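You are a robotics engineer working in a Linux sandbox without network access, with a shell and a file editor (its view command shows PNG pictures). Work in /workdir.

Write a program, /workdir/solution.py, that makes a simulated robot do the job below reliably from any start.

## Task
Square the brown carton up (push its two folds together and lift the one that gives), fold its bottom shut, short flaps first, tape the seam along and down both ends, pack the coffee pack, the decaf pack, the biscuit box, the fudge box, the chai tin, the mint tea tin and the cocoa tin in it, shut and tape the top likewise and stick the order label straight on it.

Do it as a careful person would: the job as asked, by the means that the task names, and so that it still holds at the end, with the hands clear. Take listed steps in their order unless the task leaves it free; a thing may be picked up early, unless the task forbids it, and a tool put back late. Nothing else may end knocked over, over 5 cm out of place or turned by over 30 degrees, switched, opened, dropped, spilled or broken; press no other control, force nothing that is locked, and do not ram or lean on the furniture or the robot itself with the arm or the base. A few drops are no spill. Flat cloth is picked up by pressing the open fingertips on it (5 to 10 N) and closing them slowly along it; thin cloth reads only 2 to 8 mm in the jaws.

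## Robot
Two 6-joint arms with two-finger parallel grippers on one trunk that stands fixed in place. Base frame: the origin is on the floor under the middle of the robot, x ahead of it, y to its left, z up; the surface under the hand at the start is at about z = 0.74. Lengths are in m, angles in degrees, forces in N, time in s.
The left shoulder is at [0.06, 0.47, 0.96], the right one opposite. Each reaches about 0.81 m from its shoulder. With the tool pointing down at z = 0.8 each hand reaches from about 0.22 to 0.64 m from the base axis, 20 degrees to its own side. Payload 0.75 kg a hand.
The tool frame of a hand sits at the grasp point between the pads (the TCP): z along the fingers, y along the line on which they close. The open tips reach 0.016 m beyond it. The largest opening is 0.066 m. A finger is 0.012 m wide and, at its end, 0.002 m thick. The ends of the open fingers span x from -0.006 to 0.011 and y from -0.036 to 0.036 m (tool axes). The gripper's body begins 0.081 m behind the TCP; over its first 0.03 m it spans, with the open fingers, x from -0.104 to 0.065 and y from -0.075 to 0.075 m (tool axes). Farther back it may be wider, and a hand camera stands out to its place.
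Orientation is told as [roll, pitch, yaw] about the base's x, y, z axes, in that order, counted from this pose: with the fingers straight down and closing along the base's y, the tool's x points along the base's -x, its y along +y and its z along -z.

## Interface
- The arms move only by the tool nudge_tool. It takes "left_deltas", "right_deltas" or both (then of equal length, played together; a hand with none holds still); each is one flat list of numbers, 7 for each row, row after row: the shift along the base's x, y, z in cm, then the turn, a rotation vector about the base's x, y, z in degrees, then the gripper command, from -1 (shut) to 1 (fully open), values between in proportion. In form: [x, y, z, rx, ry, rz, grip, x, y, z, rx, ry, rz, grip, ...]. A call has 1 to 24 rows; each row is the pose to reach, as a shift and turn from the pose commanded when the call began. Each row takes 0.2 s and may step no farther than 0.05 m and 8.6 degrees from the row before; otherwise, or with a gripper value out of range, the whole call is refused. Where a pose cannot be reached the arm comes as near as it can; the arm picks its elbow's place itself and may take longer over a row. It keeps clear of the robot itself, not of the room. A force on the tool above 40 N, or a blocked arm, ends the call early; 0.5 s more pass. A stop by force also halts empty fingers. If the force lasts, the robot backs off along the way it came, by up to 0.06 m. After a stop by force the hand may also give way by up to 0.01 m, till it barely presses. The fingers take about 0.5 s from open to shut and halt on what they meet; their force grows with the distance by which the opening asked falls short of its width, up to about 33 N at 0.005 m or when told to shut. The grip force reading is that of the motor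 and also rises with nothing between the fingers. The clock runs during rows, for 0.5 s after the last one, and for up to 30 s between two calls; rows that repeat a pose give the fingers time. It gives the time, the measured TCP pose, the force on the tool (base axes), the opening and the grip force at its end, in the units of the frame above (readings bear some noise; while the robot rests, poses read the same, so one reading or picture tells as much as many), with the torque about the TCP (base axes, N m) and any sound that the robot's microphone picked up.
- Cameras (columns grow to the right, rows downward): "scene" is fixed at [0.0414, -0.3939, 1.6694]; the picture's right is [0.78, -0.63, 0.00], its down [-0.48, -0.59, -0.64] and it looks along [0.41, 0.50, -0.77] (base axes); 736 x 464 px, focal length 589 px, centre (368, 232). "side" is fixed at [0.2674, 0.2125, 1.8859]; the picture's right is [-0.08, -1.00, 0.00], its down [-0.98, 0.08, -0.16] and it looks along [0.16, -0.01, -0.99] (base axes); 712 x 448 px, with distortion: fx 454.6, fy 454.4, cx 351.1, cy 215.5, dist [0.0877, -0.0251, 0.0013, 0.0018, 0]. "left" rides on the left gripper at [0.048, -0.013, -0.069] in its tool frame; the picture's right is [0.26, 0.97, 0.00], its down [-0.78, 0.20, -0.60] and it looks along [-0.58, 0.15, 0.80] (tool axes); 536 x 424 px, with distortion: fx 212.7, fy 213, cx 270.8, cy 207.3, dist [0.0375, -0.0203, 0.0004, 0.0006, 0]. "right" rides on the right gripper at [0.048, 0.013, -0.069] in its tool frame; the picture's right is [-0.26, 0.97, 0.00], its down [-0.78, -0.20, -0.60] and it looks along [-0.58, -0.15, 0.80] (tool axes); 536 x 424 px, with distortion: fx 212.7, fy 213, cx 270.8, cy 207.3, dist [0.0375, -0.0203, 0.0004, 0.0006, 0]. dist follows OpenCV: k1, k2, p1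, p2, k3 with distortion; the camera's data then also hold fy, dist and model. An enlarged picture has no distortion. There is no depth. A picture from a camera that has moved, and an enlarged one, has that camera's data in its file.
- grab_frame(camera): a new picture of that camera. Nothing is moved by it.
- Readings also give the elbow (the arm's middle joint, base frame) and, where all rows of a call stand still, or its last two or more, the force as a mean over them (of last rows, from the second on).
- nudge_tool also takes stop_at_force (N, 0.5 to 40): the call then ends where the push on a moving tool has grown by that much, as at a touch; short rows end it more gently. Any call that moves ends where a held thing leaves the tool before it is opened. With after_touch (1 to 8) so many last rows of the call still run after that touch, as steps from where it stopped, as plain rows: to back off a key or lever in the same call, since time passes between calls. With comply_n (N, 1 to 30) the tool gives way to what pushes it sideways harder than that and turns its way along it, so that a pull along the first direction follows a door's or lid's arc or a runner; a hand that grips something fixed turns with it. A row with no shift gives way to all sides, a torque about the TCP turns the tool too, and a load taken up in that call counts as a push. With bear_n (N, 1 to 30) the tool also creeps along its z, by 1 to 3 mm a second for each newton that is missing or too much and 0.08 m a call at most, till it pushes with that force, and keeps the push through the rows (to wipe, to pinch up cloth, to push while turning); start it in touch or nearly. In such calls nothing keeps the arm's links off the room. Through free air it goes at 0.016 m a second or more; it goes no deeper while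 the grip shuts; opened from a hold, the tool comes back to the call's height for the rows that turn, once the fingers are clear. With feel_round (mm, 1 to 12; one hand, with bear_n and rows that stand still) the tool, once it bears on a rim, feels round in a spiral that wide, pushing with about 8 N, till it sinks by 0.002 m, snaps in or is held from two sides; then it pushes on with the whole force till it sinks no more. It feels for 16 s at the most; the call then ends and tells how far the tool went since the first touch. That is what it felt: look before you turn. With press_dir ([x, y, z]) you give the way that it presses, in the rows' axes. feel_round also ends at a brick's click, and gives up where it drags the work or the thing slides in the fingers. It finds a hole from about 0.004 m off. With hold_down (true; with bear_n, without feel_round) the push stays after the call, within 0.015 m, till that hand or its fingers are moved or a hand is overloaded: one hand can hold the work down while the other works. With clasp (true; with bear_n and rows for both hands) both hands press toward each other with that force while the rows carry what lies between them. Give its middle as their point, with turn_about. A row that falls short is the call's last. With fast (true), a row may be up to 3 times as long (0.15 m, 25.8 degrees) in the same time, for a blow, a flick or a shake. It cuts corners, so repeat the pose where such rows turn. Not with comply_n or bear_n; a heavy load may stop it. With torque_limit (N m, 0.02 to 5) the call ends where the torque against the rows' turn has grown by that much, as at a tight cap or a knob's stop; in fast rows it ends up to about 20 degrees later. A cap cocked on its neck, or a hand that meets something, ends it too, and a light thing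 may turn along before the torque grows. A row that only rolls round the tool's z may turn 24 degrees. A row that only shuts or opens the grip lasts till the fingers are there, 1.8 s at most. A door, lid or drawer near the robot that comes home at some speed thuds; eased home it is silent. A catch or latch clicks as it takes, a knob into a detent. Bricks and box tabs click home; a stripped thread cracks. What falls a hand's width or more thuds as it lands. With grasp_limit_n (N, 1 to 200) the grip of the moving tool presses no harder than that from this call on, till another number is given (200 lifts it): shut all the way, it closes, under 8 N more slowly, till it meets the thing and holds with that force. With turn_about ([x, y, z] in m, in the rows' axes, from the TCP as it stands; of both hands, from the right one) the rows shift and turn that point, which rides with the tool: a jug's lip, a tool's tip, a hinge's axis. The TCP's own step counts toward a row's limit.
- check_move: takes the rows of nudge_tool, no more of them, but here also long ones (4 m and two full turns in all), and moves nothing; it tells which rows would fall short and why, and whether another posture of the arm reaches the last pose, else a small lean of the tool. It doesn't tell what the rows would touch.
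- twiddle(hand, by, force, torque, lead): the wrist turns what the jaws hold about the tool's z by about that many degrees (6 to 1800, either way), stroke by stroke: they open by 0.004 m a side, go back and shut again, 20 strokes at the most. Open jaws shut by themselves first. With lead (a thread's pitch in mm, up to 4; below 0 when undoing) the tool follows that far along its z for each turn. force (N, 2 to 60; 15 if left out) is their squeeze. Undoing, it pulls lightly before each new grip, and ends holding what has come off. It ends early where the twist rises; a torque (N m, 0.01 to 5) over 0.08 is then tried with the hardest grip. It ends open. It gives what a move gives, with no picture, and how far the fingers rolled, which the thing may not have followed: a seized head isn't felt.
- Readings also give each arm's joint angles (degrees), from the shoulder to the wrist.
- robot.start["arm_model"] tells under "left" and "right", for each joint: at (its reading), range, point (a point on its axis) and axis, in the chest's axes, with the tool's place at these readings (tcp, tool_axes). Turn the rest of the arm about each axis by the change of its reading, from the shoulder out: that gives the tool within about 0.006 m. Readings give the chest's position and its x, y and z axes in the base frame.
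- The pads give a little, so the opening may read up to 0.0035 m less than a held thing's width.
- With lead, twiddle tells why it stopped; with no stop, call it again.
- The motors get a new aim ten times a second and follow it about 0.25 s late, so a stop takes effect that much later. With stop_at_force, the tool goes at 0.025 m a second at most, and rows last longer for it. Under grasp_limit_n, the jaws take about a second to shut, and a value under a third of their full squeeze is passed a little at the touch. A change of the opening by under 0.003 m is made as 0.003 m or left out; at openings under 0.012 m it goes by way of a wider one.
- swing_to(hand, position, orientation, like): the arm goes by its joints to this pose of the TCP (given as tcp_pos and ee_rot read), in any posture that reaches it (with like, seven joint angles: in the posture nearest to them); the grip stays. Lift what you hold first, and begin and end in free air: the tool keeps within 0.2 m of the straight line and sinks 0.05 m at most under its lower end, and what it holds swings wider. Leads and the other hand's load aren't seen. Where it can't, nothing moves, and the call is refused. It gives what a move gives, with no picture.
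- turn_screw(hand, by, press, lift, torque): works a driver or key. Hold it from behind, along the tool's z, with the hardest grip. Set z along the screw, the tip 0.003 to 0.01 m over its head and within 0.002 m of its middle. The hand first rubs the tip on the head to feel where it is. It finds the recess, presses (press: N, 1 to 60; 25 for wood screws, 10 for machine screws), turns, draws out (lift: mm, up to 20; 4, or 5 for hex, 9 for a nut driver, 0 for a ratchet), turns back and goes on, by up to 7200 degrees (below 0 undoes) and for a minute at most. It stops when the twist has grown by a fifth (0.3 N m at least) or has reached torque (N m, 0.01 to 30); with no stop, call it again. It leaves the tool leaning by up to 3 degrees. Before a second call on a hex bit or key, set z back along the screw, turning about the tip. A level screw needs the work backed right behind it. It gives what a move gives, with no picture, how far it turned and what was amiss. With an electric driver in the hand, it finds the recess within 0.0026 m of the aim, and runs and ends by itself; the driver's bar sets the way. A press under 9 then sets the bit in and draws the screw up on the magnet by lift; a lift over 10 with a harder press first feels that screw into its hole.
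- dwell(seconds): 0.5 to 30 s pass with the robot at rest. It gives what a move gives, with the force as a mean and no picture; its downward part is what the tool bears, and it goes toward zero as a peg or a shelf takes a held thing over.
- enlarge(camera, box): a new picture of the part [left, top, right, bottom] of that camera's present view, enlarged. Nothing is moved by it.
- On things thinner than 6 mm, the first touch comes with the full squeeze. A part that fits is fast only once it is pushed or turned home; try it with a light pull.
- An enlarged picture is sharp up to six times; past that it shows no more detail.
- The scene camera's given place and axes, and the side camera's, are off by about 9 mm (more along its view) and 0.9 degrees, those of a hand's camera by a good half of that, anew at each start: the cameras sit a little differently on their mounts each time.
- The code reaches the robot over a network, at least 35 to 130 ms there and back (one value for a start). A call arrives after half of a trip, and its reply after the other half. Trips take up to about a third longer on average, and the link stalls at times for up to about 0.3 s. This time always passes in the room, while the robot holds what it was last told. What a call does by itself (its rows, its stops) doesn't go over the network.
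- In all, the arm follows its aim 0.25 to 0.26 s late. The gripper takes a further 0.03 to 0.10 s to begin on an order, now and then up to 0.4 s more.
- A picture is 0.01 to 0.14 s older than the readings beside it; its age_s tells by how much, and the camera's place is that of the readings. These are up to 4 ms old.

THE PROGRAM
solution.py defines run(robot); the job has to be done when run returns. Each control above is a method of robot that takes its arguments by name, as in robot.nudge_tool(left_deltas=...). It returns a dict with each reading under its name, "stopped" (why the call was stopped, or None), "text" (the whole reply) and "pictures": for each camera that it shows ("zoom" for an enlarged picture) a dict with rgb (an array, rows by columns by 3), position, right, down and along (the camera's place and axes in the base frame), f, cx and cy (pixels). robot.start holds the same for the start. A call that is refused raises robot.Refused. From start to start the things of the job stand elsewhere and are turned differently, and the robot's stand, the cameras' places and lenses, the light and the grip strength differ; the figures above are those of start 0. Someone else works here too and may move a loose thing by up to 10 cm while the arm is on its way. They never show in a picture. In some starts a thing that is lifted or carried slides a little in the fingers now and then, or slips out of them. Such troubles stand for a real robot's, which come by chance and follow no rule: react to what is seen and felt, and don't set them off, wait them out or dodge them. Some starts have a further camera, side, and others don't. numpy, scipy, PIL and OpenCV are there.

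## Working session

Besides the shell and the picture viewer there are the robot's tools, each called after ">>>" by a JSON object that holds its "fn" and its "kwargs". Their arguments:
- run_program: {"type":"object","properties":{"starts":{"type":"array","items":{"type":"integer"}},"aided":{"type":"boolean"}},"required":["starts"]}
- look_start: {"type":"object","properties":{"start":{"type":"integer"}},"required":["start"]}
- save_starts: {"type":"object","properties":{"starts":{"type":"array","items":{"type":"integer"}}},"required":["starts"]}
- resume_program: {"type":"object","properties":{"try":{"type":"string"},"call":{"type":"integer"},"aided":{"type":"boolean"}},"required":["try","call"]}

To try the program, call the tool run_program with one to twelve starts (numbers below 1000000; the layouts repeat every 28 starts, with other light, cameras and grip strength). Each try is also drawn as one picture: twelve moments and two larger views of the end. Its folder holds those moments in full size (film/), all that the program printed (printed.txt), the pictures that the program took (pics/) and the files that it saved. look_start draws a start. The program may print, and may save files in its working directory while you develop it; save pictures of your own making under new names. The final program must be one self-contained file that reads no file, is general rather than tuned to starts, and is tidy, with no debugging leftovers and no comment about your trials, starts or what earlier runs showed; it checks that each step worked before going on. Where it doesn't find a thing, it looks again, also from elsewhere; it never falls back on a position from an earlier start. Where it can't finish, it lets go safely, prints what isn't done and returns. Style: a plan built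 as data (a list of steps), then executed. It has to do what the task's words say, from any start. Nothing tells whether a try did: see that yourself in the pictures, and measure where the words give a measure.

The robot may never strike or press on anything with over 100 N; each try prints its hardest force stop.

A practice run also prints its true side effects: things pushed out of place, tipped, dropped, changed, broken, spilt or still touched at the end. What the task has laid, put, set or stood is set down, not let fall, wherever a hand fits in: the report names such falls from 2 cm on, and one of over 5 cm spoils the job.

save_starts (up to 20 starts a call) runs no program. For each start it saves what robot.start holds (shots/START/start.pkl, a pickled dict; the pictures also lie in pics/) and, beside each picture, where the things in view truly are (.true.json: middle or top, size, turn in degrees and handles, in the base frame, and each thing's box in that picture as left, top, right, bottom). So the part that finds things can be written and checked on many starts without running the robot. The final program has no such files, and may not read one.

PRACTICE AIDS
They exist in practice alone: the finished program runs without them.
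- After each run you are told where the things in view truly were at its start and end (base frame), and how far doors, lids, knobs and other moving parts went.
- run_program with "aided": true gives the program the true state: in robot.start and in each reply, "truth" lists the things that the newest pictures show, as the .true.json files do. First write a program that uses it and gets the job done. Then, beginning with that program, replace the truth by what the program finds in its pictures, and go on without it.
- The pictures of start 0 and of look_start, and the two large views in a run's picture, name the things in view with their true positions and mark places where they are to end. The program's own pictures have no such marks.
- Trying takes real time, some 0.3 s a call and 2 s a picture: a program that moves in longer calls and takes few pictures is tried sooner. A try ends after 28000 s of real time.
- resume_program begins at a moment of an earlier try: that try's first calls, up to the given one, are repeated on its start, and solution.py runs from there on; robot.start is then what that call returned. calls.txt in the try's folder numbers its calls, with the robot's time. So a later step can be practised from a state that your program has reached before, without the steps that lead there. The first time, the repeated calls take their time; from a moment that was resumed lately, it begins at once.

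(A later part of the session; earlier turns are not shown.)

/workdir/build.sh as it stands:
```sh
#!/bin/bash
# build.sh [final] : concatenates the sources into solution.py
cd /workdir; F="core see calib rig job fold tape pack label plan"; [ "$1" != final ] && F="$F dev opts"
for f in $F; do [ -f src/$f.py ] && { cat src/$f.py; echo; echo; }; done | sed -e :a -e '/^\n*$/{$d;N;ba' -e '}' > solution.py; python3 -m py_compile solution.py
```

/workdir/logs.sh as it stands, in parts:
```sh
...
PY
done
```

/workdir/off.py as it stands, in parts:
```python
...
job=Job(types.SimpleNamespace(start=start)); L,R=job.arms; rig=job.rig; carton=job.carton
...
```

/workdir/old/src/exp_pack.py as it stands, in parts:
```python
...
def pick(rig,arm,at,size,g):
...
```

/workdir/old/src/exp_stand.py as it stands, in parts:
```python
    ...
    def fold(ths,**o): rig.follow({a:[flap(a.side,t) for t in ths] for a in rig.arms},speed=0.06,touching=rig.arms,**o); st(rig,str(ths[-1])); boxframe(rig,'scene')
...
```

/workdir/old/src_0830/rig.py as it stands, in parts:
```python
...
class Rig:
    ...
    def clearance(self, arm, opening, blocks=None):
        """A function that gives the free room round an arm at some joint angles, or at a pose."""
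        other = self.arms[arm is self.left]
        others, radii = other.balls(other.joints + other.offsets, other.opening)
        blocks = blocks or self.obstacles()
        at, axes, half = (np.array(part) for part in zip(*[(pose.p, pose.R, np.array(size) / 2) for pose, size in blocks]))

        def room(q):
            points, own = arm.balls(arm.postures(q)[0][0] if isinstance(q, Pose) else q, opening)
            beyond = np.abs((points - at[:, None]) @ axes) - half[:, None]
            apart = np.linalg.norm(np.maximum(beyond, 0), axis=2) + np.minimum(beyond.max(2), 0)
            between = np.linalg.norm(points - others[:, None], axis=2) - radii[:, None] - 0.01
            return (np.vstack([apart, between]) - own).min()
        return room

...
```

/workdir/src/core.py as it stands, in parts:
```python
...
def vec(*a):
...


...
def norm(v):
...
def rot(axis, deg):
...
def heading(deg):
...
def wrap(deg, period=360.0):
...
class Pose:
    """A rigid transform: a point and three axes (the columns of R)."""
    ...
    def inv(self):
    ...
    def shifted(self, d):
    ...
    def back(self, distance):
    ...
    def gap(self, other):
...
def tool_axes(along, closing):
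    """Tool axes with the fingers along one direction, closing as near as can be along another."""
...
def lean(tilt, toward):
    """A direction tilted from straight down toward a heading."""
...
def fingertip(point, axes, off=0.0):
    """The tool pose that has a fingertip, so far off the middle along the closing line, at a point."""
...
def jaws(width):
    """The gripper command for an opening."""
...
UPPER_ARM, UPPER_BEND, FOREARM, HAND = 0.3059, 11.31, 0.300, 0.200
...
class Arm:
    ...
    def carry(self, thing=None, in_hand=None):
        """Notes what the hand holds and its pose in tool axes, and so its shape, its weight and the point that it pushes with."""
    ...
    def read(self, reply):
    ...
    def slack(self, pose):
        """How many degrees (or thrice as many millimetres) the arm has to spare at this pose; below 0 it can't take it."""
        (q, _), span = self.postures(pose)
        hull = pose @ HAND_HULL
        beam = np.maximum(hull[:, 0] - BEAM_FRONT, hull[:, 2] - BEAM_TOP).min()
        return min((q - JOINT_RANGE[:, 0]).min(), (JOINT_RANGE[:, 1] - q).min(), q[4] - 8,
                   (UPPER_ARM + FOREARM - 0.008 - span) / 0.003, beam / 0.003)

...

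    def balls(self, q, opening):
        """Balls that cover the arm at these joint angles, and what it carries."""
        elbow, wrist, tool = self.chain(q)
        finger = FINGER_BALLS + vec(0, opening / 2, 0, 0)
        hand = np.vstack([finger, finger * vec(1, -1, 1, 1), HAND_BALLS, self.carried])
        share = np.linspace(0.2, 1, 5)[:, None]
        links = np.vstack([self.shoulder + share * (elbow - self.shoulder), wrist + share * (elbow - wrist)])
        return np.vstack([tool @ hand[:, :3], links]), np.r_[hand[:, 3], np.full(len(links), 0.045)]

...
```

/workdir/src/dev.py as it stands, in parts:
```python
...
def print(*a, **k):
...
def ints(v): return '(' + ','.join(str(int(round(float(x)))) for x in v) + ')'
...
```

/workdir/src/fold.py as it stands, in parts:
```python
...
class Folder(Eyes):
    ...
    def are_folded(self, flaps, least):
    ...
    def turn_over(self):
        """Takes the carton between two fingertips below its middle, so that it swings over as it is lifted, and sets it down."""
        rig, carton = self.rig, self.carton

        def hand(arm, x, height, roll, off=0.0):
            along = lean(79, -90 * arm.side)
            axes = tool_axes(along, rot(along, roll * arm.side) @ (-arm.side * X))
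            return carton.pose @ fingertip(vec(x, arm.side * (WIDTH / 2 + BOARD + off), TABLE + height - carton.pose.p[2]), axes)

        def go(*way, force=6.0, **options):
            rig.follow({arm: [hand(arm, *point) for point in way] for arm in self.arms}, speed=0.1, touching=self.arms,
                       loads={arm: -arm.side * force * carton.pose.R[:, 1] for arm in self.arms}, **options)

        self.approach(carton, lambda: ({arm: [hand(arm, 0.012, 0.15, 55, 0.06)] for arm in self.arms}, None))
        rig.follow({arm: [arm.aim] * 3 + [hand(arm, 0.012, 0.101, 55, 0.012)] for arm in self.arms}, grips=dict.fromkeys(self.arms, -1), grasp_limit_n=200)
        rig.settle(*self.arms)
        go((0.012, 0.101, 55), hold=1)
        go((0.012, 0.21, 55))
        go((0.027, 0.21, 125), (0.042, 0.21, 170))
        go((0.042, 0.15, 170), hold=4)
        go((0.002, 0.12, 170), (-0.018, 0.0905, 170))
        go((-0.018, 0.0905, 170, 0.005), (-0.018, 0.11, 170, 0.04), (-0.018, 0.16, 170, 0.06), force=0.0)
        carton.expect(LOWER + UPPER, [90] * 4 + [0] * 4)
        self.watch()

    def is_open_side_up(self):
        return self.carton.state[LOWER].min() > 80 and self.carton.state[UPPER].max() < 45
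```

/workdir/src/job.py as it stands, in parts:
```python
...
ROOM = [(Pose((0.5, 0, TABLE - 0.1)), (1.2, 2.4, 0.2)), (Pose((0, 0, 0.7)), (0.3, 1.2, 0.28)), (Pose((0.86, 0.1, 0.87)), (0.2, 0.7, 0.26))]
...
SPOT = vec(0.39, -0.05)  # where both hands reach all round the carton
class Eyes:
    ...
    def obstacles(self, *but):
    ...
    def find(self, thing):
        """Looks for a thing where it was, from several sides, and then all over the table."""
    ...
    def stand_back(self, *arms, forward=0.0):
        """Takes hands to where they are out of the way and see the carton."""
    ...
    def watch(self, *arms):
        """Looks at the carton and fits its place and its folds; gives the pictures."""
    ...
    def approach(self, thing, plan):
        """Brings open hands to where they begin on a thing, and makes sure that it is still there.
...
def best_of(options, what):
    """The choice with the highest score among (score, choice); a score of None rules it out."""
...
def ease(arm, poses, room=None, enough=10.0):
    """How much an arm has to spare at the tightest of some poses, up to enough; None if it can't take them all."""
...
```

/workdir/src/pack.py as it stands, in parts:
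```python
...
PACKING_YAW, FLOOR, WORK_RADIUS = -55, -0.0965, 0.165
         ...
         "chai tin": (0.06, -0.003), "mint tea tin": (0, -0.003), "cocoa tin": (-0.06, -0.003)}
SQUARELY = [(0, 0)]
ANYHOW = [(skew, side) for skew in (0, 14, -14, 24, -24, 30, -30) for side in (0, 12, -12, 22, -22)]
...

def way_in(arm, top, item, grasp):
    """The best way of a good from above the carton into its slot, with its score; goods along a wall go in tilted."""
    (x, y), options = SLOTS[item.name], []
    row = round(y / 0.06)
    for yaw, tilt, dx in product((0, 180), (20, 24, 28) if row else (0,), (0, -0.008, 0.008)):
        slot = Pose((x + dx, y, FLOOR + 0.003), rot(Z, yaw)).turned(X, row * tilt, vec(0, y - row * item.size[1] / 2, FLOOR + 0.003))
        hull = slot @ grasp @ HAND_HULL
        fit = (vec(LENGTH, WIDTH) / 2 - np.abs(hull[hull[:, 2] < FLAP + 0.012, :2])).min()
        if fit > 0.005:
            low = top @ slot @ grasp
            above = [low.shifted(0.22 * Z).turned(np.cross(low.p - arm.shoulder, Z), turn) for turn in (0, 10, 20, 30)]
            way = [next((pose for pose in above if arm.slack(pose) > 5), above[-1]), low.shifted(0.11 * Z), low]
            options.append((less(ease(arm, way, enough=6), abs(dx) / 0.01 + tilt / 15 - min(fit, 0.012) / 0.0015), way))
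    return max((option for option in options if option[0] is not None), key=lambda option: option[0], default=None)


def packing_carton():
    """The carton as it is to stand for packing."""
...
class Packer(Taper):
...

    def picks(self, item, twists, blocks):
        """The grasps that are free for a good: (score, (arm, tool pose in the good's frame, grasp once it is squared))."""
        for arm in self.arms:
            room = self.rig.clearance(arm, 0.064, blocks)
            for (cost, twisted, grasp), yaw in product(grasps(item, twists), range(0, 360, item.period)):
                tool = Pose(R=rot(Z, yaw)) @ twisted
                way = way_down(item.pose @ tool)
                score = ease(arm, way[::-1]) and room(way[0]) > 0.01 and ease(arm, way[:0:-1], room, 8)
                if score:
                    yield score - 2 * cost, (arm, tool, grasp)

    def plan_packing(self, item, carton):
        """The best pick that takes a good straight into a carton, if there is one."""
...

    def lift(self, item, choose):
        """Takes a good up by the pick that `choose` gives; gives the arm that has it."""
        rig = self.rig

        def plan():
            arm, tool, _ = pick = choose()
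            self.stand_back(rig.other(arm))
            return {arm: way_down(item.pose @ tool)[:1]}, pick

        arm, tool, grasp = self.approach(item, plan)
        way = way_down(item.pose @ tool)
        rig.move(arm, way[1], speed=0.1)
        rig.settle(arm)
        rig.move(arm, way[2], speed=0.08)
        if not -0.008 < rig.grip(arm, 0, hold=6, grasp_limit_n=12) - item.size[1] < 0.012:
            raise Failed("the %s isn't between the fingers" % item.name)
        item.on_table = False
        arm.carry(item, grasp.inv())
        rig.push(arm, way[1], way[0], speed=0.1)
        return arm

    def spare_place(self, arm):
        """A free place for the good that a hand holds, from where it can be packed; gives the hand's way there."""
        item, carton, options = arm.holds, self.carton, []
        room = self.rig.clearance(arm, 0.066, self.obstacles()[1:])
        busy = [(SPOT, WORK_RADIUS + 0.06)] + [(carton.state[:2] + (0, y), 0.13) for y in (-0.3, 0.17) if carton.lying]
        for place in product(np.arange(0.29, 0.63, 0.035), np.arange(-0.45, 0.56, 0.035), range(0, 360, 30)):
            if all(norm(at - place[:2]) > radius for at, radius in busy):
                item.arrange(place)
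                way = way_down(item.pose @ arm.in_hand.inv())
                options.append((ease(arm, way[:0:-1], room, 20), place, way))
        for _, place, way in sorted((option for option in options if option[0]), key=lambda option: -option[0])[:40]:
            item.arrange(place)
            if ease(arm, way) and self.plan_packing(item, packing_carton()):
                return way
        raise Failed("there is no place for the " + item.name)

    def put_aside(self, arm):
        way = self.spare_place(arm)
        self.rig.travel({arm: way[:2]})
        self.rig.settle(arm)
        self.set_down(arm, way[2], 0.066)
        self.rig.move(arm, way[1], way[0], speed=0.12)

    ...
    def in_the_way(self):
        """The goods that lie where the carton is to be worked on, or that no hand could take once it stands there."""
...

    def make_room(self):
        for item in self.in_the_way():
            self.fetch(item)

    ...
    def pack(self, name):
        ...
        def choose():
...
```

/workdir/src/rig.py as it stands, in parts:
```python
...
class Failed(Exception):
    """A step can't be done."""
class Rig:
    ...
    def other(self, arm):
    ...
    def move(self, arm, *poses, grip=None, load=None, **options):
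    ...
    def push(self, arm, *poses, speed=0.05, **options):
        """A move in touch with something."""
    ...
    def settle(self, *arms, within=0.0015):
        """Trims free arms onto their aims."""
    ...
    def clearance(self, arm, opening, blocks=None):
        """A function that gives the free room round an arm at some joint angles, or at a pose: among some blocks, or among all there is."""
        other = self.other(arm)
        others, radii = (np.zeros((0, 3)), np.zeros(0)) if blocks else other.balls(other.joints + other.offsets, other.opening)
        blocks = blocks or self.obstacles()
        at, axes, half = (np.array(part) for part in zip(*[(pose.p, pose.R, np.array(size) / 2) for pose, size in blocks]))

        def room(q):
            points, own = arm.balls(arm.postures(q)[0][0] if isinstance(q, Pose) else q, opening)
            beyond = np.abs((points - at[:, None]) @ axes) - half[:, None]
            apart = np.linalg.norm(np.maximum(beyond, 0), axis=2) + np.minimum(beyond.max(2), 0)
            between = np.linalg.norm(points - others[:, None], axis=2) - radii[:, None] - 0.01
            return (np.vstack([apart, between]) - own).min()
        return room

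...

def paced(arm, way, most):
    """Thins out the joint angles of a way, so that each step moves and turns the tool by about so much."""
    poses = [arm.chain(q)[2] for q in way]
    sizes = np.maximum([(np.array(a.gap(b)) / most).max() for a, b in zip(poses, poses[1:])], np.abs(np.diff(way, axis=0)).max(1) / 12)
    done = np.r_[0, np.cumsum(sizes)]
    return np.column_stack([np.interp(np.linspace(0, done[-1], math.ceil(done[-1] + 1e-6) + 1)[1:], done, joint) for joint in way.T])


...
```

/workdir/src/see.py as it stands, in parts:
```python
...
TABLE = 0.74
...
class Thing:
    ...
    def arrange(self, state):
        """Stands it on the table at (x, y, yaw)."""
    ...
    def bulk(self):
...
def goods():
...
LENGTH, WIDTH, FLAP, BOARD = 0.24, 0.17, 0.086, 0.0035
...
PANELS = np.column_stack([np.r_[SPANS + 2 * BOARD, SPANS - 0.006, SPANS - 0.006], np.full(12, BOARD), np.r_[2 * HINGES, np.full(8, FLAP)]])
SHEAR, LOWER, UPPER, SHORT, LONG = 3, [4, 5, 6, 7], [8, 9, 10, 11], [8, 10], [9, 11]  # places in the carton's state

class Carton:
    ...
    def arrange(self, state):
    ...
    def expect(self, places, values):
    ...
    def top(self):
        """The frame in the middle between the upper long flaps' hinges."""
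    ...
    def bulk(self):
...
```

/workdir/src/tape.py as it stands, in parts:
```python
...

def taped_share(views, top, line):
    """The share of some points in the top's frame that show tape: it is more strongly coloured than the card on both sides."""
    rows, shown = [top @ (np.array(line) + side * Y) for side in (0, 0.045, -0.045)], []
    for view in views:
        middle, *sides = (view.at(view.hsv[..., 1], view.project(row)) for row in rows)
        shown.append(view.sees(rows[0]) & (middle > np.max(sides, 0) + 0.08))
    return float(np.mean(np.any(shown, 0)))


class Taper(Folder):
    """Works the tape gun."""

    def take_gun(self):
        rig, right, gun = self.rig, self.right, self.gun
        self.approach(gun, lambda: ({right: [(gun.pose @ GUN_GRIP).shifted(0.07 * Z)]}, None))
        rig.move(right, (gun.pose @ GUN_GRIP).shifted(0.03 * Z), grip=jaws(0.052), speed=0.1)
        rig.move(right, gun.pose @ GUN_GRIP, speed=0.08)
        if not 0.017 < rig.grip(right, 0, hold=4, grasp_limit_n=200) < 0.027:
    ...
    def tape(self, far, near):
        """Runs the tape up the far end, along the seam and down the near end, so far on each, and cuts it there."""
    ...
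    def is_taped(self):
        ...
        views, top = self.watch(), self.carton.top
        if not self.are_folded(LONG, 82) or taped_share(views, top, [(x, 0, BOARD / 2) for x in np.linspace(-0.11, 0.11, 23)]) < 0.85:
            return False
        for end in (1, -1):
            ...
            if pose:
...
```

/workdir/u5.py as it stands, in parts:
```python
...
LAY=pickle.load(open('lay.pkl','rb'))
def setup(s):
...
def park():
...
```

```bash
cd /workdir; python3 - <<'E'
def sub(f,a,b,n=1):
    s=open(f).read(); assert s.count(a)>=1,(f,a); open(f,'w').write(s.replace(a,b) if n==0 else s.replace(a,b,n))
s=open('src/tape.py').read()
i,j=s.index('def taped_share'),s.index('class Taper')
fn=s[i:j]; open('src/tape.py','w').write(s[:i]+s[j:])
open('src/see.py','a').write('\n\n'+fn.rstrip()+'\n')
sub('src/tape.py','[(x, 0, BOARD / 2) for x in np.linspace(-0.11, 0.11, 23)]','SEAM')
sub('src/see.py','SHEAR, LOWER,','SEAM = np.array([[x, 0, BOARD / 2] for x in np.linspace(-0.11, 0.11, 23)])\nSHEAR, LOWER,')
s=open('src/fold.py').read()
s=s[:s.index("        carton.expect(LOWER + UPPER, [90] * 4 + [0] * 4)")]+'''
    def is_open_side_up(self):
        """Whether the carton stands with its taped side out of sight."""
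        carton = self.carton
        carton.expect(LOWER + UPPER, [90] * 4 + [0] * 4)
        if taped_share(self.watch(), carton.top.shifted((FLAP - BOARD) * Z), SEAM) > 0.5:
            carton.expect(LOWER + UPPER, [0] * 4 + [90] * 4)
        return not self.are_folded(LONG, 45)
'''
open('src/fold.py','w').write(s)
E
cat > u6.py <<'E'
from u5 import *
for s in range(14):
    c=setup(s); park(); t0=time.time(); out=[]
    F=Pose(c['centre'],rot(Z,c['yaw']+90)); carton.lying=True; carton.arrange(np.r_[c['centre'][:2],c['yaw']+90,2,np.zeros(8)])
    def fetch(item):
        p=max(job.picks(item,ANYHOW,job.obstacles(item)),key=lambda p:p[0],default=None)
        if not p: out.append(item.name[:4]+' NOPICK'); return False
        a,tool,g=p[1]; was=item.state; item.on_table=False; a.carry(item,g.inv())
        try: job.spare_place(a); out.append('F%s %s%.0f %s>%s'%(item.name[:4],a.name[0],p[0],ints(1000*was[:2]),ints(item.state*vec(1000,1000,1))))
        except Failed as e: out.append(item.name[:4]+' NOPLACE'); a.carry(); return False
        a.carry(); item.on_table=True; return True
    for item in job.in_the_way(): fetch(item)
    out.append('|'); carton.lying=False; carton.arrange(packing_carton().state)
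    for item in job.goods.values():
        p=job.plan_packing(item,carton)
        if not p and fetch(item): p=job.plan_packing(item,carton)
        out.append(p[0].name[0] if p else 'NONE'); item.on_table=False
    for item in job.goods.values(): item.on_table=True
    print(s,*out,'%.0fs'%(time.time()-t0),flush=True)
E
./build.sh; python3 u6.py
```

```text
0 | l l l Ffudg l-19 (638,139)>(290,180,60) l l l l 3s
1 | l l l l l l l 1s
2 | l deca NOPLACE NONE l l l l l 5s
3 fudg NOPLACE | l l l fudg NOPLACE NONE l l l 8s
4 bisc NOPLACE fudg NOPLACE | l l l r l l coco NOPLACE NONE 12s
5 | l l l l l l l 1s
6 | l l l fudg NOPLACE NONE l l l 5s
7 | l l l l l l coco NOPLACE NONE 4s
8 | l l l l l mint NOPLACE NONE l 4s
9 | l l l l l l l 1s
10 | l l Fbisc l-9 (677,221)>(290,180,60) l l l l l 3s
11 | l l bisc NOPLACE NONE fudg NOPLACE NONE l l coco NOPLACE NONE 12s
12 | Fcoff l5 (385,144)>(290,180,240) l l l Ffudg l-12 (581,43)>(290,180,240) l l l l 5s
13 | l l l Ffudg l-0 (610,256)>(290,180,60) l l mint NOPLACE NONE l 6s
```

>>> {"fn": "resume_program", "kwargs": {"try": "116_start6", "call": 158, "aided": true}}

```text
start 6: the program ran to its end; ended at 468 s after 108 calls; force stops 0; side effects: tp fudge is still touched; picture: runs/118_start6/film.png
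truly, at the start (base frame, m): brown carton middle [0.5, -0.035, 0.742], turned -90.0 degrees; coffee pack middle [0.401, 0.21, 0.757], turned 21.0 degrees; brown carton inside top [0.455, -0.035, 0.828], turned -90.0 degrees; decaf pack middle [0.561, 0.382, 0.757], turned -132.0 degrees; biscuit box middle [0.56, 0.18, 0.755], turned -88.0 degrees; fudge box middle [0.663, 0.158, 0.754], turned 84.0 degrees; chai tin middle [0.681, 0.352, 0.758], turned -111.0 degrees; mint tea tin middle [0.443, 0.369, 0.758], turned 122.0 degrees; cocoa tin middle [0.357, 0.319, 0.758], turned 59.0 degrees; order label middle [0.745, -0.42, 0.815], turned -90.0 degrees; brown carton front bottom flap middle [0.406, -0.035, 0.742], turned to 0.0 degrees (shut 90.0, open 0.0); brown carton left bottom flap middle [0.41, 0.0, 0.749], turned to 0.0 degrees (shut 90.0, open 0.0); brown carton back bottom flap middle [0.406, -0.205, 0.752], turned to 0.0 degrees (shut 90.0, open 0.0); brown carton left wall middle [0.5, 0.0, 0.749], turned to 2.0 degrees (shut 90.0, open 0.0); brown carton back wall middle [0.5, -0.205, 0.752], turned to 178.0 degrees (shut 90.0, open 0.0); brown carton left top flap middle [0.59, 0.0, 0.749], turned to 0.0 degrees (shut 90.0, open 0.0)
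truly, at the end (base frame, m): brown carton middle [0.468, 0.002, 0.792], turned -55.0 degrees; coffee pack middle [0.414, 0.017, 0.764], turned -54.0 degrees; decaf pack middle [0.47, -0.064, 0.764], turned 127.0 degrees; biscuit box middle [0.329, -0.043, 0.762], turned -55.0 degrees; fudge box middle [0.671, 0.153, 0.761], turned 90.0 degrees; chai tin middle [0.681, 0.352, 0.758], turned -111.0 degrees; mint tea tin middle [0.443, 0.369, 0.758], turned 122.0 degrees; cocoa tin middle [0.357, 0.319, 0.758], turned 59.0 degrees; order label middle [0.745, -0.42, 0.815], turned -90.0 degrees; brown carton right top flap middle [0.468, -0.15, 0.882], turned to -0.0 degrees (shut 90.0, open 0.0); brown carton front top flap middle [0.468, 0.001, 0.886], turned to 1.1 degrees (shut 90.0, open 0.0); brown carton back top flap middle [0.33, -0.102, 0.886], turned to 1.4 degrees (shut 90.0, open 0.0); carton leaflet middle [0.889, -0.02, 0.873], turned -90.0 degrees; brown carton front bottom flap middle [0.433, -0.023, 0.742], turned to 90.2 degrees (shut 90.0, open 0.0); brown carton right wall middle [0.468, -0.15, 0.792], turned to 87.7 degrees (shut 90.0, open 0.0); brown carton left bottom flap middle [0.355, 0.015, 0.746], turned to 90.0 degrees (shut 90.0, open 0.0)
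truly, parts that move: brown carton front bottom flap turns from 90 (shut) to 0 (open) degrees: 0 at the start, 0 to 90.3 on the way, 90.2 at the end; brown carton left bottom flap turns from 90 (shut) to 0 (open) degrees: 0 at the start, 0 to 93.4 on the way, 90 at the end; brown carton back bottom flap turns from 90 (shut) to 0 (open) degrees: 0 at the start, 0 to 90.3 on the way, 90.2 at the end; brown carton left wall turns from 90 (shut) to 0 (open) degrees: 2 at the start, 2 to 87.7 on the way, 87.7 at the end; brown carton back wall turns from 90 (shut) to 0 (open) degrees: 178 at the start, 92.3 to 178 on the way, 92.3 at the end; brown carton left top flap turns from 90 (shut) to 0 (open) degrees: 0 at the start, 0 to 0 on the way, -0 at the end; brown carton right bottom flap turns from 90 (shut) to 0 (open) degrees: 91.9 at the start, 90 to 91.9 on the way, 90 at the end; brown carton right wall turns from 90 (shut) to 0 (open) degrees: 87.7 at the start, 87.7 to 87.7 on the way, 87.7 at the end
```

```bash
cd /workdir; ./logs.sh 1
```

```text
== runs/118_start6
resume (np.float64(0.0), (6, 0))
STEP 6.0 turn_over  t=298.1 call 158
   watch t=323 m0.99 q0.78 n2 est (389,-56,793) y-19 sh87 U(1,3,-1,3) | err(-9,-1,1) -0.1 up(0,0,10) phi88
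   taped share 0.00
STEP 7.0 watch  t=323.1 call 172
   watch t=325 m0.99 q0.71 n2 est (388,-55,793) y-19 sh87 U(1,4,-1,2) | err(-10,0,1) -0.2 up(0,0,10) phi88
STEP 7.1 shift -55 t=324.9 call 175
   watch t=344 m0.99 q0.74 n2 est (390,-51,793) y-55 sh87 U(1,2,1,3) | err(-9,-1,1) 0.1 up(0,0,10) phi88
STEP 7.2 pack coffee pack t=344.5 call 187
   confirm True q0.92 coff(-12,0,0)
   lifted coffee pack t=358 left g(2,0,28) z(0,0,-100) o47.7
   set down t=367.6 | l p(398,12,785) e(-1,3,-1) r0.4 F(0,-2,1) o55.7
   packed True share 2.13 at(-42,59,-80) yaw 1 tilt 0
STEP 8.0 watch  t=375.1 call 205
   watch t=378 m0.98 q0.80 n2 est (390,-51,793) y-56 sh86 U(1,2,0,0) | err(-9,-1,1) -0.3 up(0,0,10) phi88
STEP 8.1 shift -55 t=378.2 call 207
STEP 8.2 pack decaf pack t=378.2 call 207
   confirm True q0.92 deca(-11,2,0)
   lifted decaf pack t=391 left g(-23,0,28) z(41,0,-91) o47.7
   set down t=401.8 | l p(441,-51,785) e(-2,3,-1) r0.3 F(-3,5,3) o55.7
   packed True share 0.96 at(56,59,-80) yaw 2 tilt 0
STEP 9.0 watch  t=409.4 call 227
   watch t=412 m0.96 q0.87 n2 est (389,-51,793) y-56 sh86 U(-1,2,-8,0) | err(-9,-1,1) -0.3 up(0,0,10) phi88
STEP 9.1 shift -55 t=412.4 call 229
STEP 9.2 pack biscuit box t=412.4 call 229
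   confirm True q0.90 bisc(-11,1,0)
   lifted biscuit box t=428 left g(2,0,28) z(0,0,-100) o43.5
   set down t=437.1 | l p(327,-36,779) e(-4,4,-7) r0.6 F(2,-2,0) o53.4
   packed True share 0.96 at(-41,-45,-82) yaw 0 tilt 0
STEP 10.0 watch  t=445.3 call 250
   watch t=449 m0.96 q0.75 n2 est (390,-51,793) y-55 sh86 U(-2,2,-1,1) | err(-9,-1,1) 0.1 up(0,0,10) phi88
STEP 10.1 shift -55 t=449.4 call 252
STEP 10.2 pack fudge box t=449.4 call 252
   confirm True q0.76 fudg(-10,0,1)
   FAILED t=467.1 | l p(659,176,775) e(11,6,13) r2.2 F(0,3,13) o59.0 | r p(377,-322,1065) e(1,-1,0) r0.4 F(-1,1,-1) o65.9
    est (390,-51,793) y-55 sh86 U(-2,2,-1,1) | err(-9,-1,0) 0.1 up(0,0,10) phi88 fB=90 lB=90
quit: the fudge box isn't between the fingers
```

View /workdir/runs/118_start6/film.png

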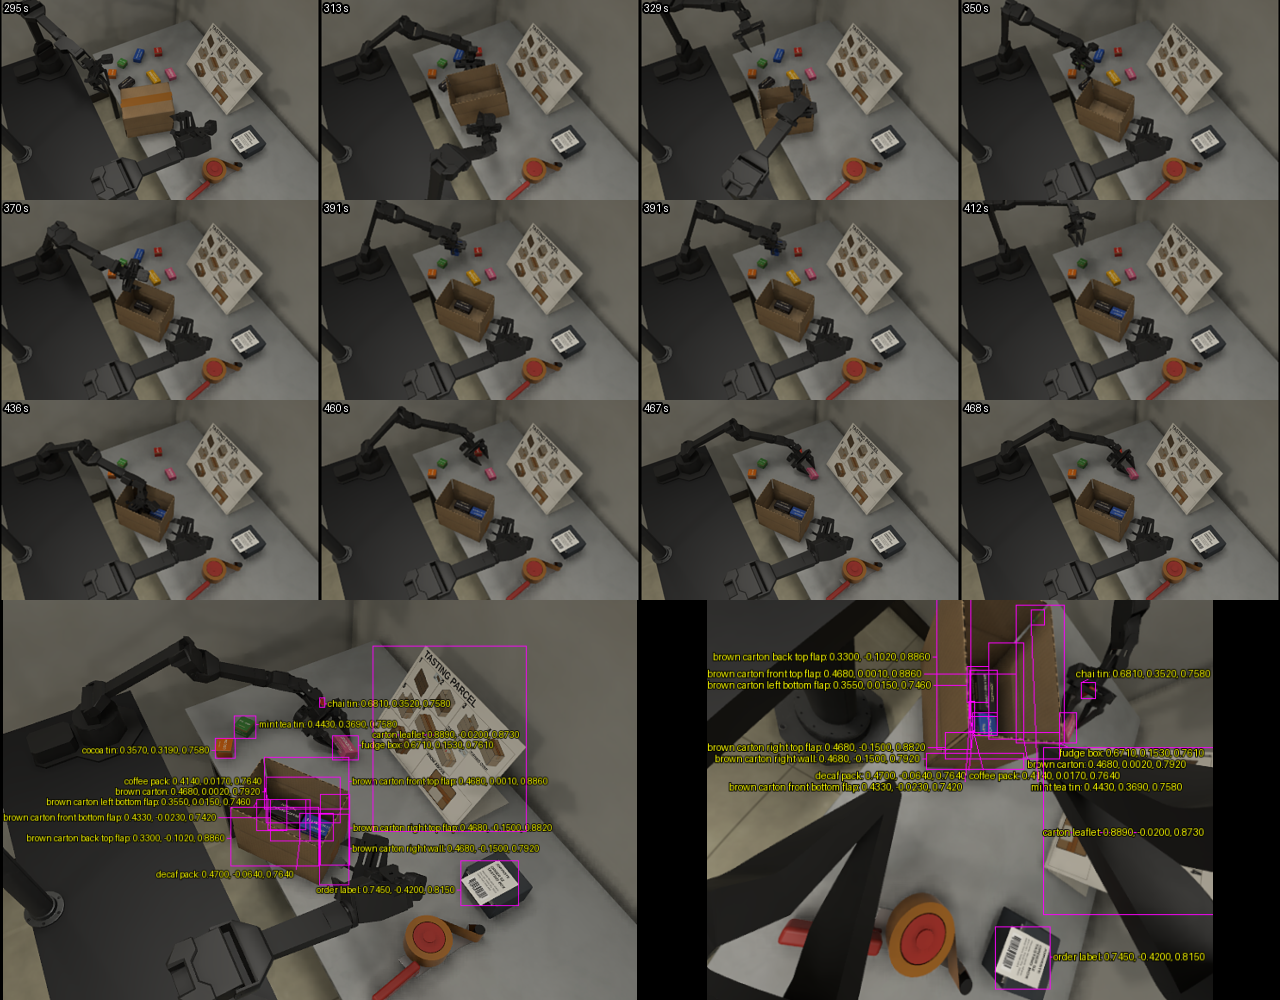

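```bash
cd /workdir; cat > u7.py <<'E'
from u5 import *
rows=[]
for s in range(14):
    c=setup(s); print(s,'carton',ints(1000*np.array(c['centre'][:2])),c['yaw'],'leaflet',[ints(1000*np.array(v['centre']))+str(v['size']) for k,v in LAY[s].items() if 'leaflet' in k],end=' ')
    for item in job.goods.values():
        d=[norm((item.pose.p-a.shoulder)[:2]) for a in job.arms]; v=item.pose.p-L.shoulder
        psi=wrap(item.state[2]-math.degrees(math.atan2(v[1],v[0])),item.period)
        if d[0]>0.585: print('%s%s dL%.0f dR%.0f psi%.0f |'%(item.name[:4],ints(1000*item.state[:2]),1000*d[0],1000*d[1],psi),end=' ')
        rows.append([*(item.state[:2]-c['centre'][:2]),*item.state[:2]])
    print()
rows=np.array(rows); print(rows.min(0),rows.max(0))
import matplotlib; matplotlib.use('Agg'); import matplotlib.pyplot as plt
f,a=plt.subplots(1,2,figsize=(11,5))
for k in range(7): a[0].plot(rows[k::7,0],rows[k::7,1],'o',label=list(job.goods)[k]); a[1].plot(rows[k::7,2],rows[k::7,3],'o')
a[0].legend(fontsize=7); [x.set_aspect(1) or x.grid() for x in a]; f.savefig('v/a.png',dpi=80)
E
python3 u7.py
```

```text
0 carton (450,115) -90.0 leaflet [] fudg(638,139) dL666 dR840 psi86 | 
1 carton (408,33) -78.0 leaflet [] fudg(666,375) dL613 dR1040 psi-68 | chai(640,279) dL611 dR947 psi37 | 
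2 carton (438,-18) -89.0 leaflet [] deca(637,222) dL628 dR901 psi-87 | 
3 carton (382,-42) -93.0 leaflet [] fudg(572,2) dL694 dR697 psi-50 | 
4 carton (400,-85) -90.0 leaflet [] fudg(603,-41) dL745 dR692 psi75 | chai(575,96) dL636 dR765 psi20 | coco(618,211) dL615 dR881 psi39 | 
5 carton (404,20) -68.0 leaflet [] mint(620,116) dL662 dR811 psi15 | 
6 carton (500,-35) -90.0 leaflet [] fudg(663,158) dL679 dR871 psi-69 | chai(681,352) dL632 dR1030 psi-10 | 
7 carton (432,75) -86.0 leaflet [] coco(638,169) dL652 dR862 psi34 | 
8 carton (364,62) -87.0 leaflet [] mint(640,121) dL677 dR828 psi-23 | 
9 carton (413,19) -91.0 leaflet [] mint(659,369) dL607 dR1031 psi-23 | 
10 carton (450,115) -90.0 leaflet [] bisc(677,221) dL665 dR927 psi-67 | fudg(663,393) dL608 dR1053 psi18 | 
11 carton (450,-85) -90.0 leaflet [] bisc(667,-175) dL886 dR675 psi8 | fudg(679,134) dL704 dR865 psi-72 | coco(542,80) dL620 dR731 psi37 | 
12 carton (404,-45) -87.0 leaflet [] fudg(581,43) dL673 dR731 psi-66 | 
13 carton (450,15) -90.0 leaflet [] fudg(610,256) dL590 dR911 psi-88 | mint(642,112) dL683 dR823 psi-2 | 
[-0.143 -0.09   0.292 -0.175] [0.276 0.516 0.681 0.537]Traceback (most recent call last):
  File "/workdir/u7.py", line 12, in <module>
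    import matplotlib; matplotlib.use('Agg'); import matplotlib.pyplot as plt
    ^^^^^^^^^^^^^^^^^
ModuleNotFoundError: No module named 'matplotlib'
```

```bash
cd /workdir; python3 - <<'E'
def sub(f,a,b,n=1):
    s=open(f).read(); assert s.count(a)>=1,(f,a); open(f,'w').write(s.replace(a,b) if n==0 else s.replace(a,b,n))
sub('src/core.py','UPPER_ARM + FOREARM - 0.008 - span','UPPER_ARM + FOREARM - 0.003 - span')
s=open('src/pack.py').read()
s=s[:s.index('SQUARELY =')]+'''RAKE = 0.03  # the opening with which the fingers draw a good nearer


def way_down(pose):
    """The poses by which a hand comes to a good."""
    return [pose.back(0.06).shifted(0.04 * Z), pose.back(0.02).shifted(0.02 * Z), pose]


def way_along(item, toward, tilt, roll, pull):
    """The poses by which fingers, tilted toward a heading, go down behind a good and draw it back so far."""
    out, half = rot(Z, -item.state[2]) @ heading(toward), item.size[:2] / 2
    behind = max(((half - side * RAKE / 2 * np.sign(out[:2]) * np.cross(Z, out)[:2]) / (np.abs(out[:2]) + 1e-6)).min() for side in (1, -1))

    def hand(tilt, on, up):
        on += behind + (0.006 + 0.015 * math.sin(math.radians(tilt))) / math.cos(math.radians(tilt))
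        return fingertip(item.pose.p + on * heading(toward) + (item.size[2] - 0.015 + up) * Z, tool_axes(lean(tilt, toward), roll * heading(toward + 90)))
    last = max(20, tilt - 200 * pull)
    return [hand(tilt, -0.03, 0.1), hand(tilt, 0.007, 0.025), hand(tilt, 0.007, 0), hand((tilt + last) / 2, -pull / 2, 0),
            hand(last, -pull, 0), hand(last, 0.008 - pull, 0.07)]


'''+s[s.index('def way_in'):]
i,j=s.index('    def picks('),s.index('    def lift(')
s=s[:i]+'''    def picks(self, item, blocks):
        """The free ways to take a good by its long sides: (score, (arm, the good's turn that the grasp is told in, grasp))."""
        spare = 0.4 * (item.size[0] - item.size[1])
        for arm in self.arms:
            room = self.rig.clearance(arm, 0.064, blocks)
            for along, tilt, yaw in product({0.0, -spare, spare}, (0, -12, 12, -24, 24, -33, 33, -41, 41, -48, 48), range(0, 360, item.period)):
                turn, grasp = Pose(R=rot(Z, yaw)), fingertip(vec(along, 0, 0.012), tool_axes(lean(tilt, 0), Y))
                way = way_down(item.pose @ turn @ grasp)
                score = ease(arm, way[::-1]) and room(way[0]) > 0.01 and ease(arm, way[:0:-1], room, 8)
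                if score:
                    yield score - abs(along) / 0.01 - 2 * (tilt / 30) ** 2, (arm, turn, grasp)

    def rakes(self, item, blocks):
        """The free ways to draw a good nearer over the table: (score, (arm, manner))."""
        for arm in self.arms:
            room, x, y = self.rig.clearance(arm, RAKE, blocks), *(item.pose.p - arm.shoulder)[:2]
            for swing, tilt, roll, pull in product((0, 15, -15, 30, -30), range(25, 55, 4), (1, -1), (0.04, 0.07, 0.1)):
                manner = math.degrees(math.atan2(y, x)) + swing, tilt, roll, pull
                way = way_along(item, *manner)
                score = math.hypot(x, y) - pull > 0.5 and ease(arm, way[2::-1] + way[3:]) and ease(arm, way, room, 6)
                if score and gap_to(blocks[1:], item.pose @ Pose(-pull * rot(Z, -item.state[2]) @ heading(manner[0])) @ item.balls[:, :3]) > 0.04:
                    yield score + 100 * pull - tilt / 5 - abs(swing) / 10, (arm, manner)

    def plan_packing(self, item, carton):
        """The best pick that takes a good straight into a carton, if there is one."""
        best = (-np.inf, None)
        for score, (arm, turn, grasp) in sorted(self.picks(item, self.obstacles(item, self.carton) + carton.bulk()), key=lambda pick: -pick[0]):
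            way = score + 14 > best[0] and way_in(arm, carton.top, item, grasp)
            if way and score + way[0] > best[0]:
                best = (score + way[0], (arm, turn, grasp))
        return best[1]

'''+s[j:]
s=s.replace('''            arm, tool, _ = pick = choose()
            self.stand_back(rig.other(arm))
            return {arm: way_down(item.pose @ tool)[:1]}, pick

        arm, tool, grasp = self.approach(item, plan)
        way = way_down(item.pose @ tool)
''','''            arm, turn, grasp = pick = choose()
            self.stand_back(rig.other(arm))
            return {arm: way_down(item.pose @ turn @ grasp)[:1]}, pick

        arm, turn, grasp = self.approach(item, plan)
        way = way_down(item.pose @ turn @ grasp)
''').replace("- item.size[1] < 0.012:","- item.size[1] < 0.007:")
i,j=s.index('    def spare_place('),s.index('    def put_aside(')
s=s[:i]+'''    def rake(self, item):
        """Draws a good that is too far off to be gripped nearer with the fingertips."""
        rig = self.rig

        def plan():
            arm, manner = best_of(self.rakes(item, self.obstacles(item)), "reach the " + item.name)
            self.stand_back(rig.other(arm))
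            return {arm: way_along(item, *manner)[:1]}, (arm, manner)

        arm, manner = self.approach(item, plan)
        way = way_along(item, *manner)
        rig.move(arm, way[1], grip=jaws(RAKE), speed=0.08, grasp_limit_n=200)
        rig.settle(arm)
        rig.move(arm, way[2], speed=0.06)
        rig.push(arm, *way[3:])
        item.arrange(item.state - manner[-1] * heading(manner[0]))
        self.find(item)

    def spare_place(self, arm):
        """A free place for the good that a hand holds, from where it can be packed; gives the hand's way there."""
        item, carton, blocks = arm.holds, self.carton, self.obstacles()[1:]
        room, came_from = self.rig.clearance(arm, 0.066, blocks), item.state
        busy = [(SPOT, WORK_RADIUS + 0.06)] + [(carton.state[:2] + (0, y), 0.13) for y in (-0.3, 0.17) if carton.lying]
        spots = [vec(x, y, TABLE) for x in np.arange(0.29, 0.63, 0.025) for y in np.arange(-0.45, 0.56, 0.025)
                 if all(norm(at - (x, y)) > radius for at, radius in busy) and min(norm(a.shoulder[:2] - (x, y)) for a in self.arms) < 0.63]
        for spot in sorted(spots, key=lambda spot: norm(spot[:2] - came_from[:2]) - 5 * min(gap_to(blocks, [spot]), 0.09)):
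            for yaw in range(0, 360, 30):
                item.arrange([*spot[:2], yaw])
                way = way_down(item.pose @ arm.in_hand.inv())
                if (ease(arm, way[::-1]) and ease(arm, way, room) or 0) > 7 and self.plan_packing(item, packing_carton()):
                    return way
        raise Failed("there is no place for the " + item.name)

'''+s[j:]
i,j=s.index('    def fetch('),s.index('    def make_room(')
s=s[:i]+'''    def can_move(self, item, blocks):
        return any(self.picks(item, blocks)) or any(self.rakes(item, blocks))

    def fetch(self, item):
        """Brings a good to where it is out of the way and easier to pack from, or else the neighbour that hems it in."""
        if not self.can_move(item, self.obstacles(item)):
            near = sorted((other for other in self.goods.values() if other is not item and other.on_table and other.gap(item.state) < 0.2
                           and self.can_move(other, self.obstacles(other))), key=lambda other: other.gap(item.state))
            item = next((other for other in near if self.can_move(item, self.obstacles(item, other))), (near + [item])[0])
        if any(self.picks(item, self.obstacles(item))):
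            self.put_aside(self.lift(item, lambda: best_of(self.picks(item, self.obstacles(item)), "take the " + item.name)))
        else:
            self.rake(item)

    def in_the_way(self):
        """The goods that lie where the carton is to be worked on, or that no hand could get at once it stands there."""
        blocks = ROOM + packing_carton().bulk()
        return [item for item in self.goods.values() if item.gap(SPOT) < WORK_RADIUS or not self.can_move(item, blocks)]

'''+s[j:]
open('src/pack.py','w').write(s)
sub('src/rig.py','''def paced(''','''def gap_to(blocks, points):
    """How near some points come to some blocks."""
    return min(np.linalg.norm(np.maximum(np.abs(pose.inv() @ np.array(points)) - np.array(size) / 2, 0), axis=1).min() for pose, size in blocks)


def paced(''')
E
cat > u6.py <<'E'
from u5 import *
rng=np.random.default_rng(int(sys.argv[1]) if len(sys.argv)>1 else 0); out=[]
def lift(item,choose):
    a,turn,g=choose(); item.on_table=False; a.carry(item,g.inv()); return a
def put_aside(a):
    item=a.holds; was=item.state
    try: job.spare_place(a); out.append('F%s %s %s>%s'%(item.name[:4],a.name[0],ints(1000*was[:2]),ints(item.state*vec(1000,1000,1))))
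    finally: a.carry(); item.on_table=True
def rake(item):
    a,m=best_of(job.rakes(item,job.obstacles(item)),'reach '+item.name+ints(item.state*vec(1000,1000,1))); out.append('R%s %s %s %s'%(item.name[:4],a.name[0],ints(1000*item.state[:2]),ints(np.array(m)*(1,1,1,100)))); item.arrange(item.state-m[-1]*heading(m[0]))
job.lift,job.put_aside,job.rake=lift,put_aside,rake
for s in range(14):
    c=setup(s); park(); t0=time.time(); out.clear()
    if len(sys.argv)>1:
        for item in job.goods.values(): item.arrange(item.state+vec(0,0,rng.uniform(0,180)))
    carton.lying=True; carton.arrange(np.r_[c['centre'][:2],c['yaw']+90,2,np.zeros(8)])
    for k in range(3):
        for item in job.in_the_way():
            try: job.fetch(item)
            except Failed as e: out.append('!!'+str(e))
    out.append('|'); carton.lying=False; carton.arrange(packing_carton().state)
    for item in job.goods.values():
        try:
            for k in range(4):
                p=job.plan_packing(item,carton)
                if p: break
                job.fetch(item)
            out.append(p[0].name[0] if p else '!!NONE')
        except Failed as e: out.append('!!'+str(e))
        item.on_table=False
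    for item in job.goods.values(): item.on_table=True
    print(s,*out,'%.0fs'%(time.time()-t0),flush=True)
E
./build.sh; python3 u6.py
```

```text
0 | l l l Rfudg l (638,139) (-30,45,1,10) l l l l 1s
1 | l l l l l l l 1s
2 | l !!there is no place for the biscuit box r l l l l 77s
3 !!there is no place for the biscuit box !!there is no place for the decaf pack !!there is no way to reach fudge box(572,2,-92) | l !!there is no way to reach decaf pack(290,-450,330) !!there is no way to reach biscuit box(290,-450,330) !!there is no way to reach fudge box(572,2,-92) l l l 157s
4 !!there is no place for the biscuit box !!there is no place for the fudge box | l l !!there is no way to reach biscuit box(615,-450,330) l l l !!there is no place for the cocoa tin 193s
5 | l l l l l l l 1s
6 | l l l Rfudg l (663,158) (-12,49,-1,10) l l l l 1s
7 | l l l l l l !!there is no place for the cocoa tin 87s
Still running in the background as job /tmp/bash_jobs.1000/f22101ca6be9 (pid 13703).
```

```bash
cd /workdir; kill -- -$(cat /tmp/bash_jobs.1000/f22101ca6be9/pid); python3 - <<'E'
def sub(f,a,b,n=1):
    s=open(f).read(); assert s.count(a)>=1,(f,a); open(f,'w').write(s.replace(a,b) if n==0 else s.replace(a,b,n))
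sub('src/core.py','def balls(self, q, opening):','def balls(self, q, opening, laden=True):')
sub('src/core.py','HAND_BALLS, self.carried])','HAND_BALLS] + [self.carried] * laden)')
sub('src/rig.py','''        """A function that gives the free room round an arm at some joint angles, or at a pose: among some blocks, or among all there is."""
        other = self.other(arm)
        others, radii = (np.zeros((0, 3)), np.zeros(0)) if blocks else other.balls(other.joints + other.offsets, other.opening)
        blocks = blocks or self.obstacles()
        at, axes, half = (np.array(part) for part in zip(*[(pose.p, pose.R, np.array(size) / 2) for pose, size in blocks]))
''','''        """A function that gives the free room round an arm at some joint angles, or at a pose.

        That is for the bare arm among some blocks, or else for the arm and its load among all there is.
        """
        other = self.other(arm)
        others, radii = (np.zeros((0, 3)), np.zeros(0)) if blocks else other.balls(other.joints + other.offsets, other.opening)
        at, axes, half = (np.array(part) for part in zip(*[(pose.p, pose.R, np.array(size) / 2) for pose, size in blocks or self.obstacles()]))
''')
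sub('src/rig.py','else q, opening)','else q, opening, not blocks)')
sub('src/pack.py','''                if (ease(arm, way[::-1]) and ease(arm, way, room) or 0) > 7 and self.plan_packing(item, packing_carton()):
''','''                free = gap_to(blocks, item.pose @ item.balls[:, :3]) > 0.045 and ease(arm, way[::-1])
                if free and (ease(arm, way, room) or 0) > 7 and self.plan_packing(item, packing_carton()):
''')
sub('src/pack.py','''        for spot in sorted(spots, key=lambda spot: norm(spot[:2] - came_from[:2]) - 5 * min(gap_to(blocks, [spot]), 0.09)):''','''        for spot in sorted(spots, key=lambda spot: norm(spot[:2] - came_from[:2]) - 5 * min(gap_to(blocks, [spot]), 0.09))[:80]:''')
E
./build.sh; timeout 500 python3 u6.py
```

```text
0 | l l l Rfudg l (638,139) (-30,45,1,10) l l l l 1s
1 | l l l l l l l 1s
2 | l Fbisc l (528,225)>(490,200,0) Rdeca l (637,222) (-38,29,1,10) l l l l l l 2s
3 Fbisc l (516,173)>(540,175,0) Fbisc l (540,175)>(540,175,0) Fbisc l (540,175)>(540,175,0) | l l l !!there is no way to reach fudge box(572,2,-92) l l l 3s
4 Fbisc l (461,151)>(590,325,0) Ffudg r (603,-41)>(615,-175,180) | l l l r l l Fcoco l (618,211)>(590,225,90) l 2s
5 | l l l l l l l 1s
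6 | l l l Rfudg l (663,158) (-12,49,-1,10) l l l l 1s
7 | l l l l l l Fcoco l (638,169)>(565,175,90) l 2s
8 | l l l l l Fmint l (640,121)>(590,150,90) l l 1s
9 | l l l l l l l 1s
10 | l l Rbisc l (677,221) (-22,45,1,10) l l l l l 1s
11 Fcoco l (542,80)>(565,175,90) Fcoco l (565,175)>(565,175,90) Fcoco l (565,175)>(565,175,90) | l l Rbisc r (667,-175) (26,49,1,10) r Fcoco l (565,175)>(565,175,90) Fcoco l (565,175)>(565,175,90) Fcoco l (565,175)>(565,175,90) Fcoco l (565,175)>(565,175,90) !!NONE l l l 5s
12 | Fcoff l (385,144)>(315,175,0) l l l Rfudg l (581,43) (-39,49,1,7) l l l l 1s
13 | l l l Ffudg l (610,256)>(590,250,120) l l Fmint l (642,112)>(590,150,0) l l 1s
```

```bash
cd /workdir; cat > u8.py <<'E'
from u5 import *
setup(0); park()
for name in ('fudge box','decaf pack','chai tin'):
    item=job.goods[name]; print(name)
    for d in (0.64,0.66,0.68,0.695,0.71,0.725):
        row=[]
        for psi in range(0,item.period//2+1,15):
            item.arrange([*(L.shoulder+heading(-35)*d)[:2],-35+psi])
            p=max(job.picks(item,ROOM),key=lambda p:p[0],default=None); r=max(job.rakes(item,ROOM),key=lambda p:p[0],default=None)
            row.append('%-14s'%((('P%d'%round(math.degrees(math.acos(-p[1][2].R[2,2])))) if p else '-')+' '+('R%d,%d'%(r[1][1][1],r[1][1][2]) if r else '-')))
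        print(d,*row)
item=job.goods['fudge box']; item.arrange([0.679,0.134,-100]); room=rig.clearance(L,RAKE,ROOM)
for tilt in (41,45,49,53):
    for roll in (1,-1):
        w=way_along(item,-28,tilt,roll,0.07); print(tilt,roll,[round(L.slack(p)) for p in w],[round(1000*room(p)) for p in w])
E
python3 u8.py
```

```text
fudge box
0.64 P24 R37,1      P24 R37,1      P24 R37,1      P33 R37,1      P33 R37,1      - R33,1        - R29,1       
0.66 P24 R45,1      P24 R45,1      P33 R45,1      P41 R45,1      - R45,-1       - R45,1        - R41,1       
0.68 P33 -          P33 -          P33 -          P41 -          - -            - R53,1        - R49,1       
0.695 P33 -          P33 -          P41 -          - -            - -            - -            - -           
0.71 P41 -          P41 -          P48 -          - -            - -            - -            - -           
0.725 P41 -          P48 -          - -            - -            - -            - -            - -           
decaf pack
0.64 P24 R41,1      P24 R41,1      P24 R41,1      P33 R37,1      P33 R37,1      - R33,1        - R29,1       
0.66 P24 R49,1      P24 R49,1      P33 R49,1      P33 R45,-1     - R45,-1       - R45,1        - R41,1       
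0.68 P33 -          P33 -          P41 -          P41 -          - -            - R49,1        - R49,1       
0.695 P41 -          P41 -          P41 -          - -            - -            - -            - -           
0.71 P41 -          P41 -          P48 -          - -            - -            - -            - -           
0.725 P41 -          P48 -          P48 -          - -            - -            - -            - -           
chai tin
0.64 P24 R29,1      P24 R33,1      P24 R29,1      P33 R29,1     
0.66 P24 R41,1      P24 R45,1      P33 R37,1      P41 R37,1     
0.68 P33 R49,1      P33 R49,1      P41 R49,1      P48 R49,1     
0.695 P41 -          P41 -          P48 -          - -           
0.71 P41 -          P48 -          P48 -          - -           
0.725 P48 -          P48 -          - -            - -           
41 1 [5, -10, -12, -2, 6, 4] [52, 32, 12, 11, 11, 51]
41 -1 [-4, -11, -13, -4, -4, -4] [53, 31, 12, 11, 11, 74]
45 1 [9, -11, -13, 2, 9, 8] [51, 25, 11, 11, 11, 59]
45 -1 [-4, -12, -14, -4, -4, -4] [51, 22, 11, 11, 11, 79]
49 1 [11, -12, -15, 4, 11, 12] [49, 16, 11, 11, 11, 68]
49 -1 [-4, -7, -12, -4, -4, -4] [49, 16, 3, 11, 11, 81]
53 1 [9, -6, -11, 5, 12, 15] [46, 13, 8, 10, 11, 76]
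53 -1 [-3, -5, -9, -3, -3, -4] [46, 13, -8, 10, 11, 81]
```

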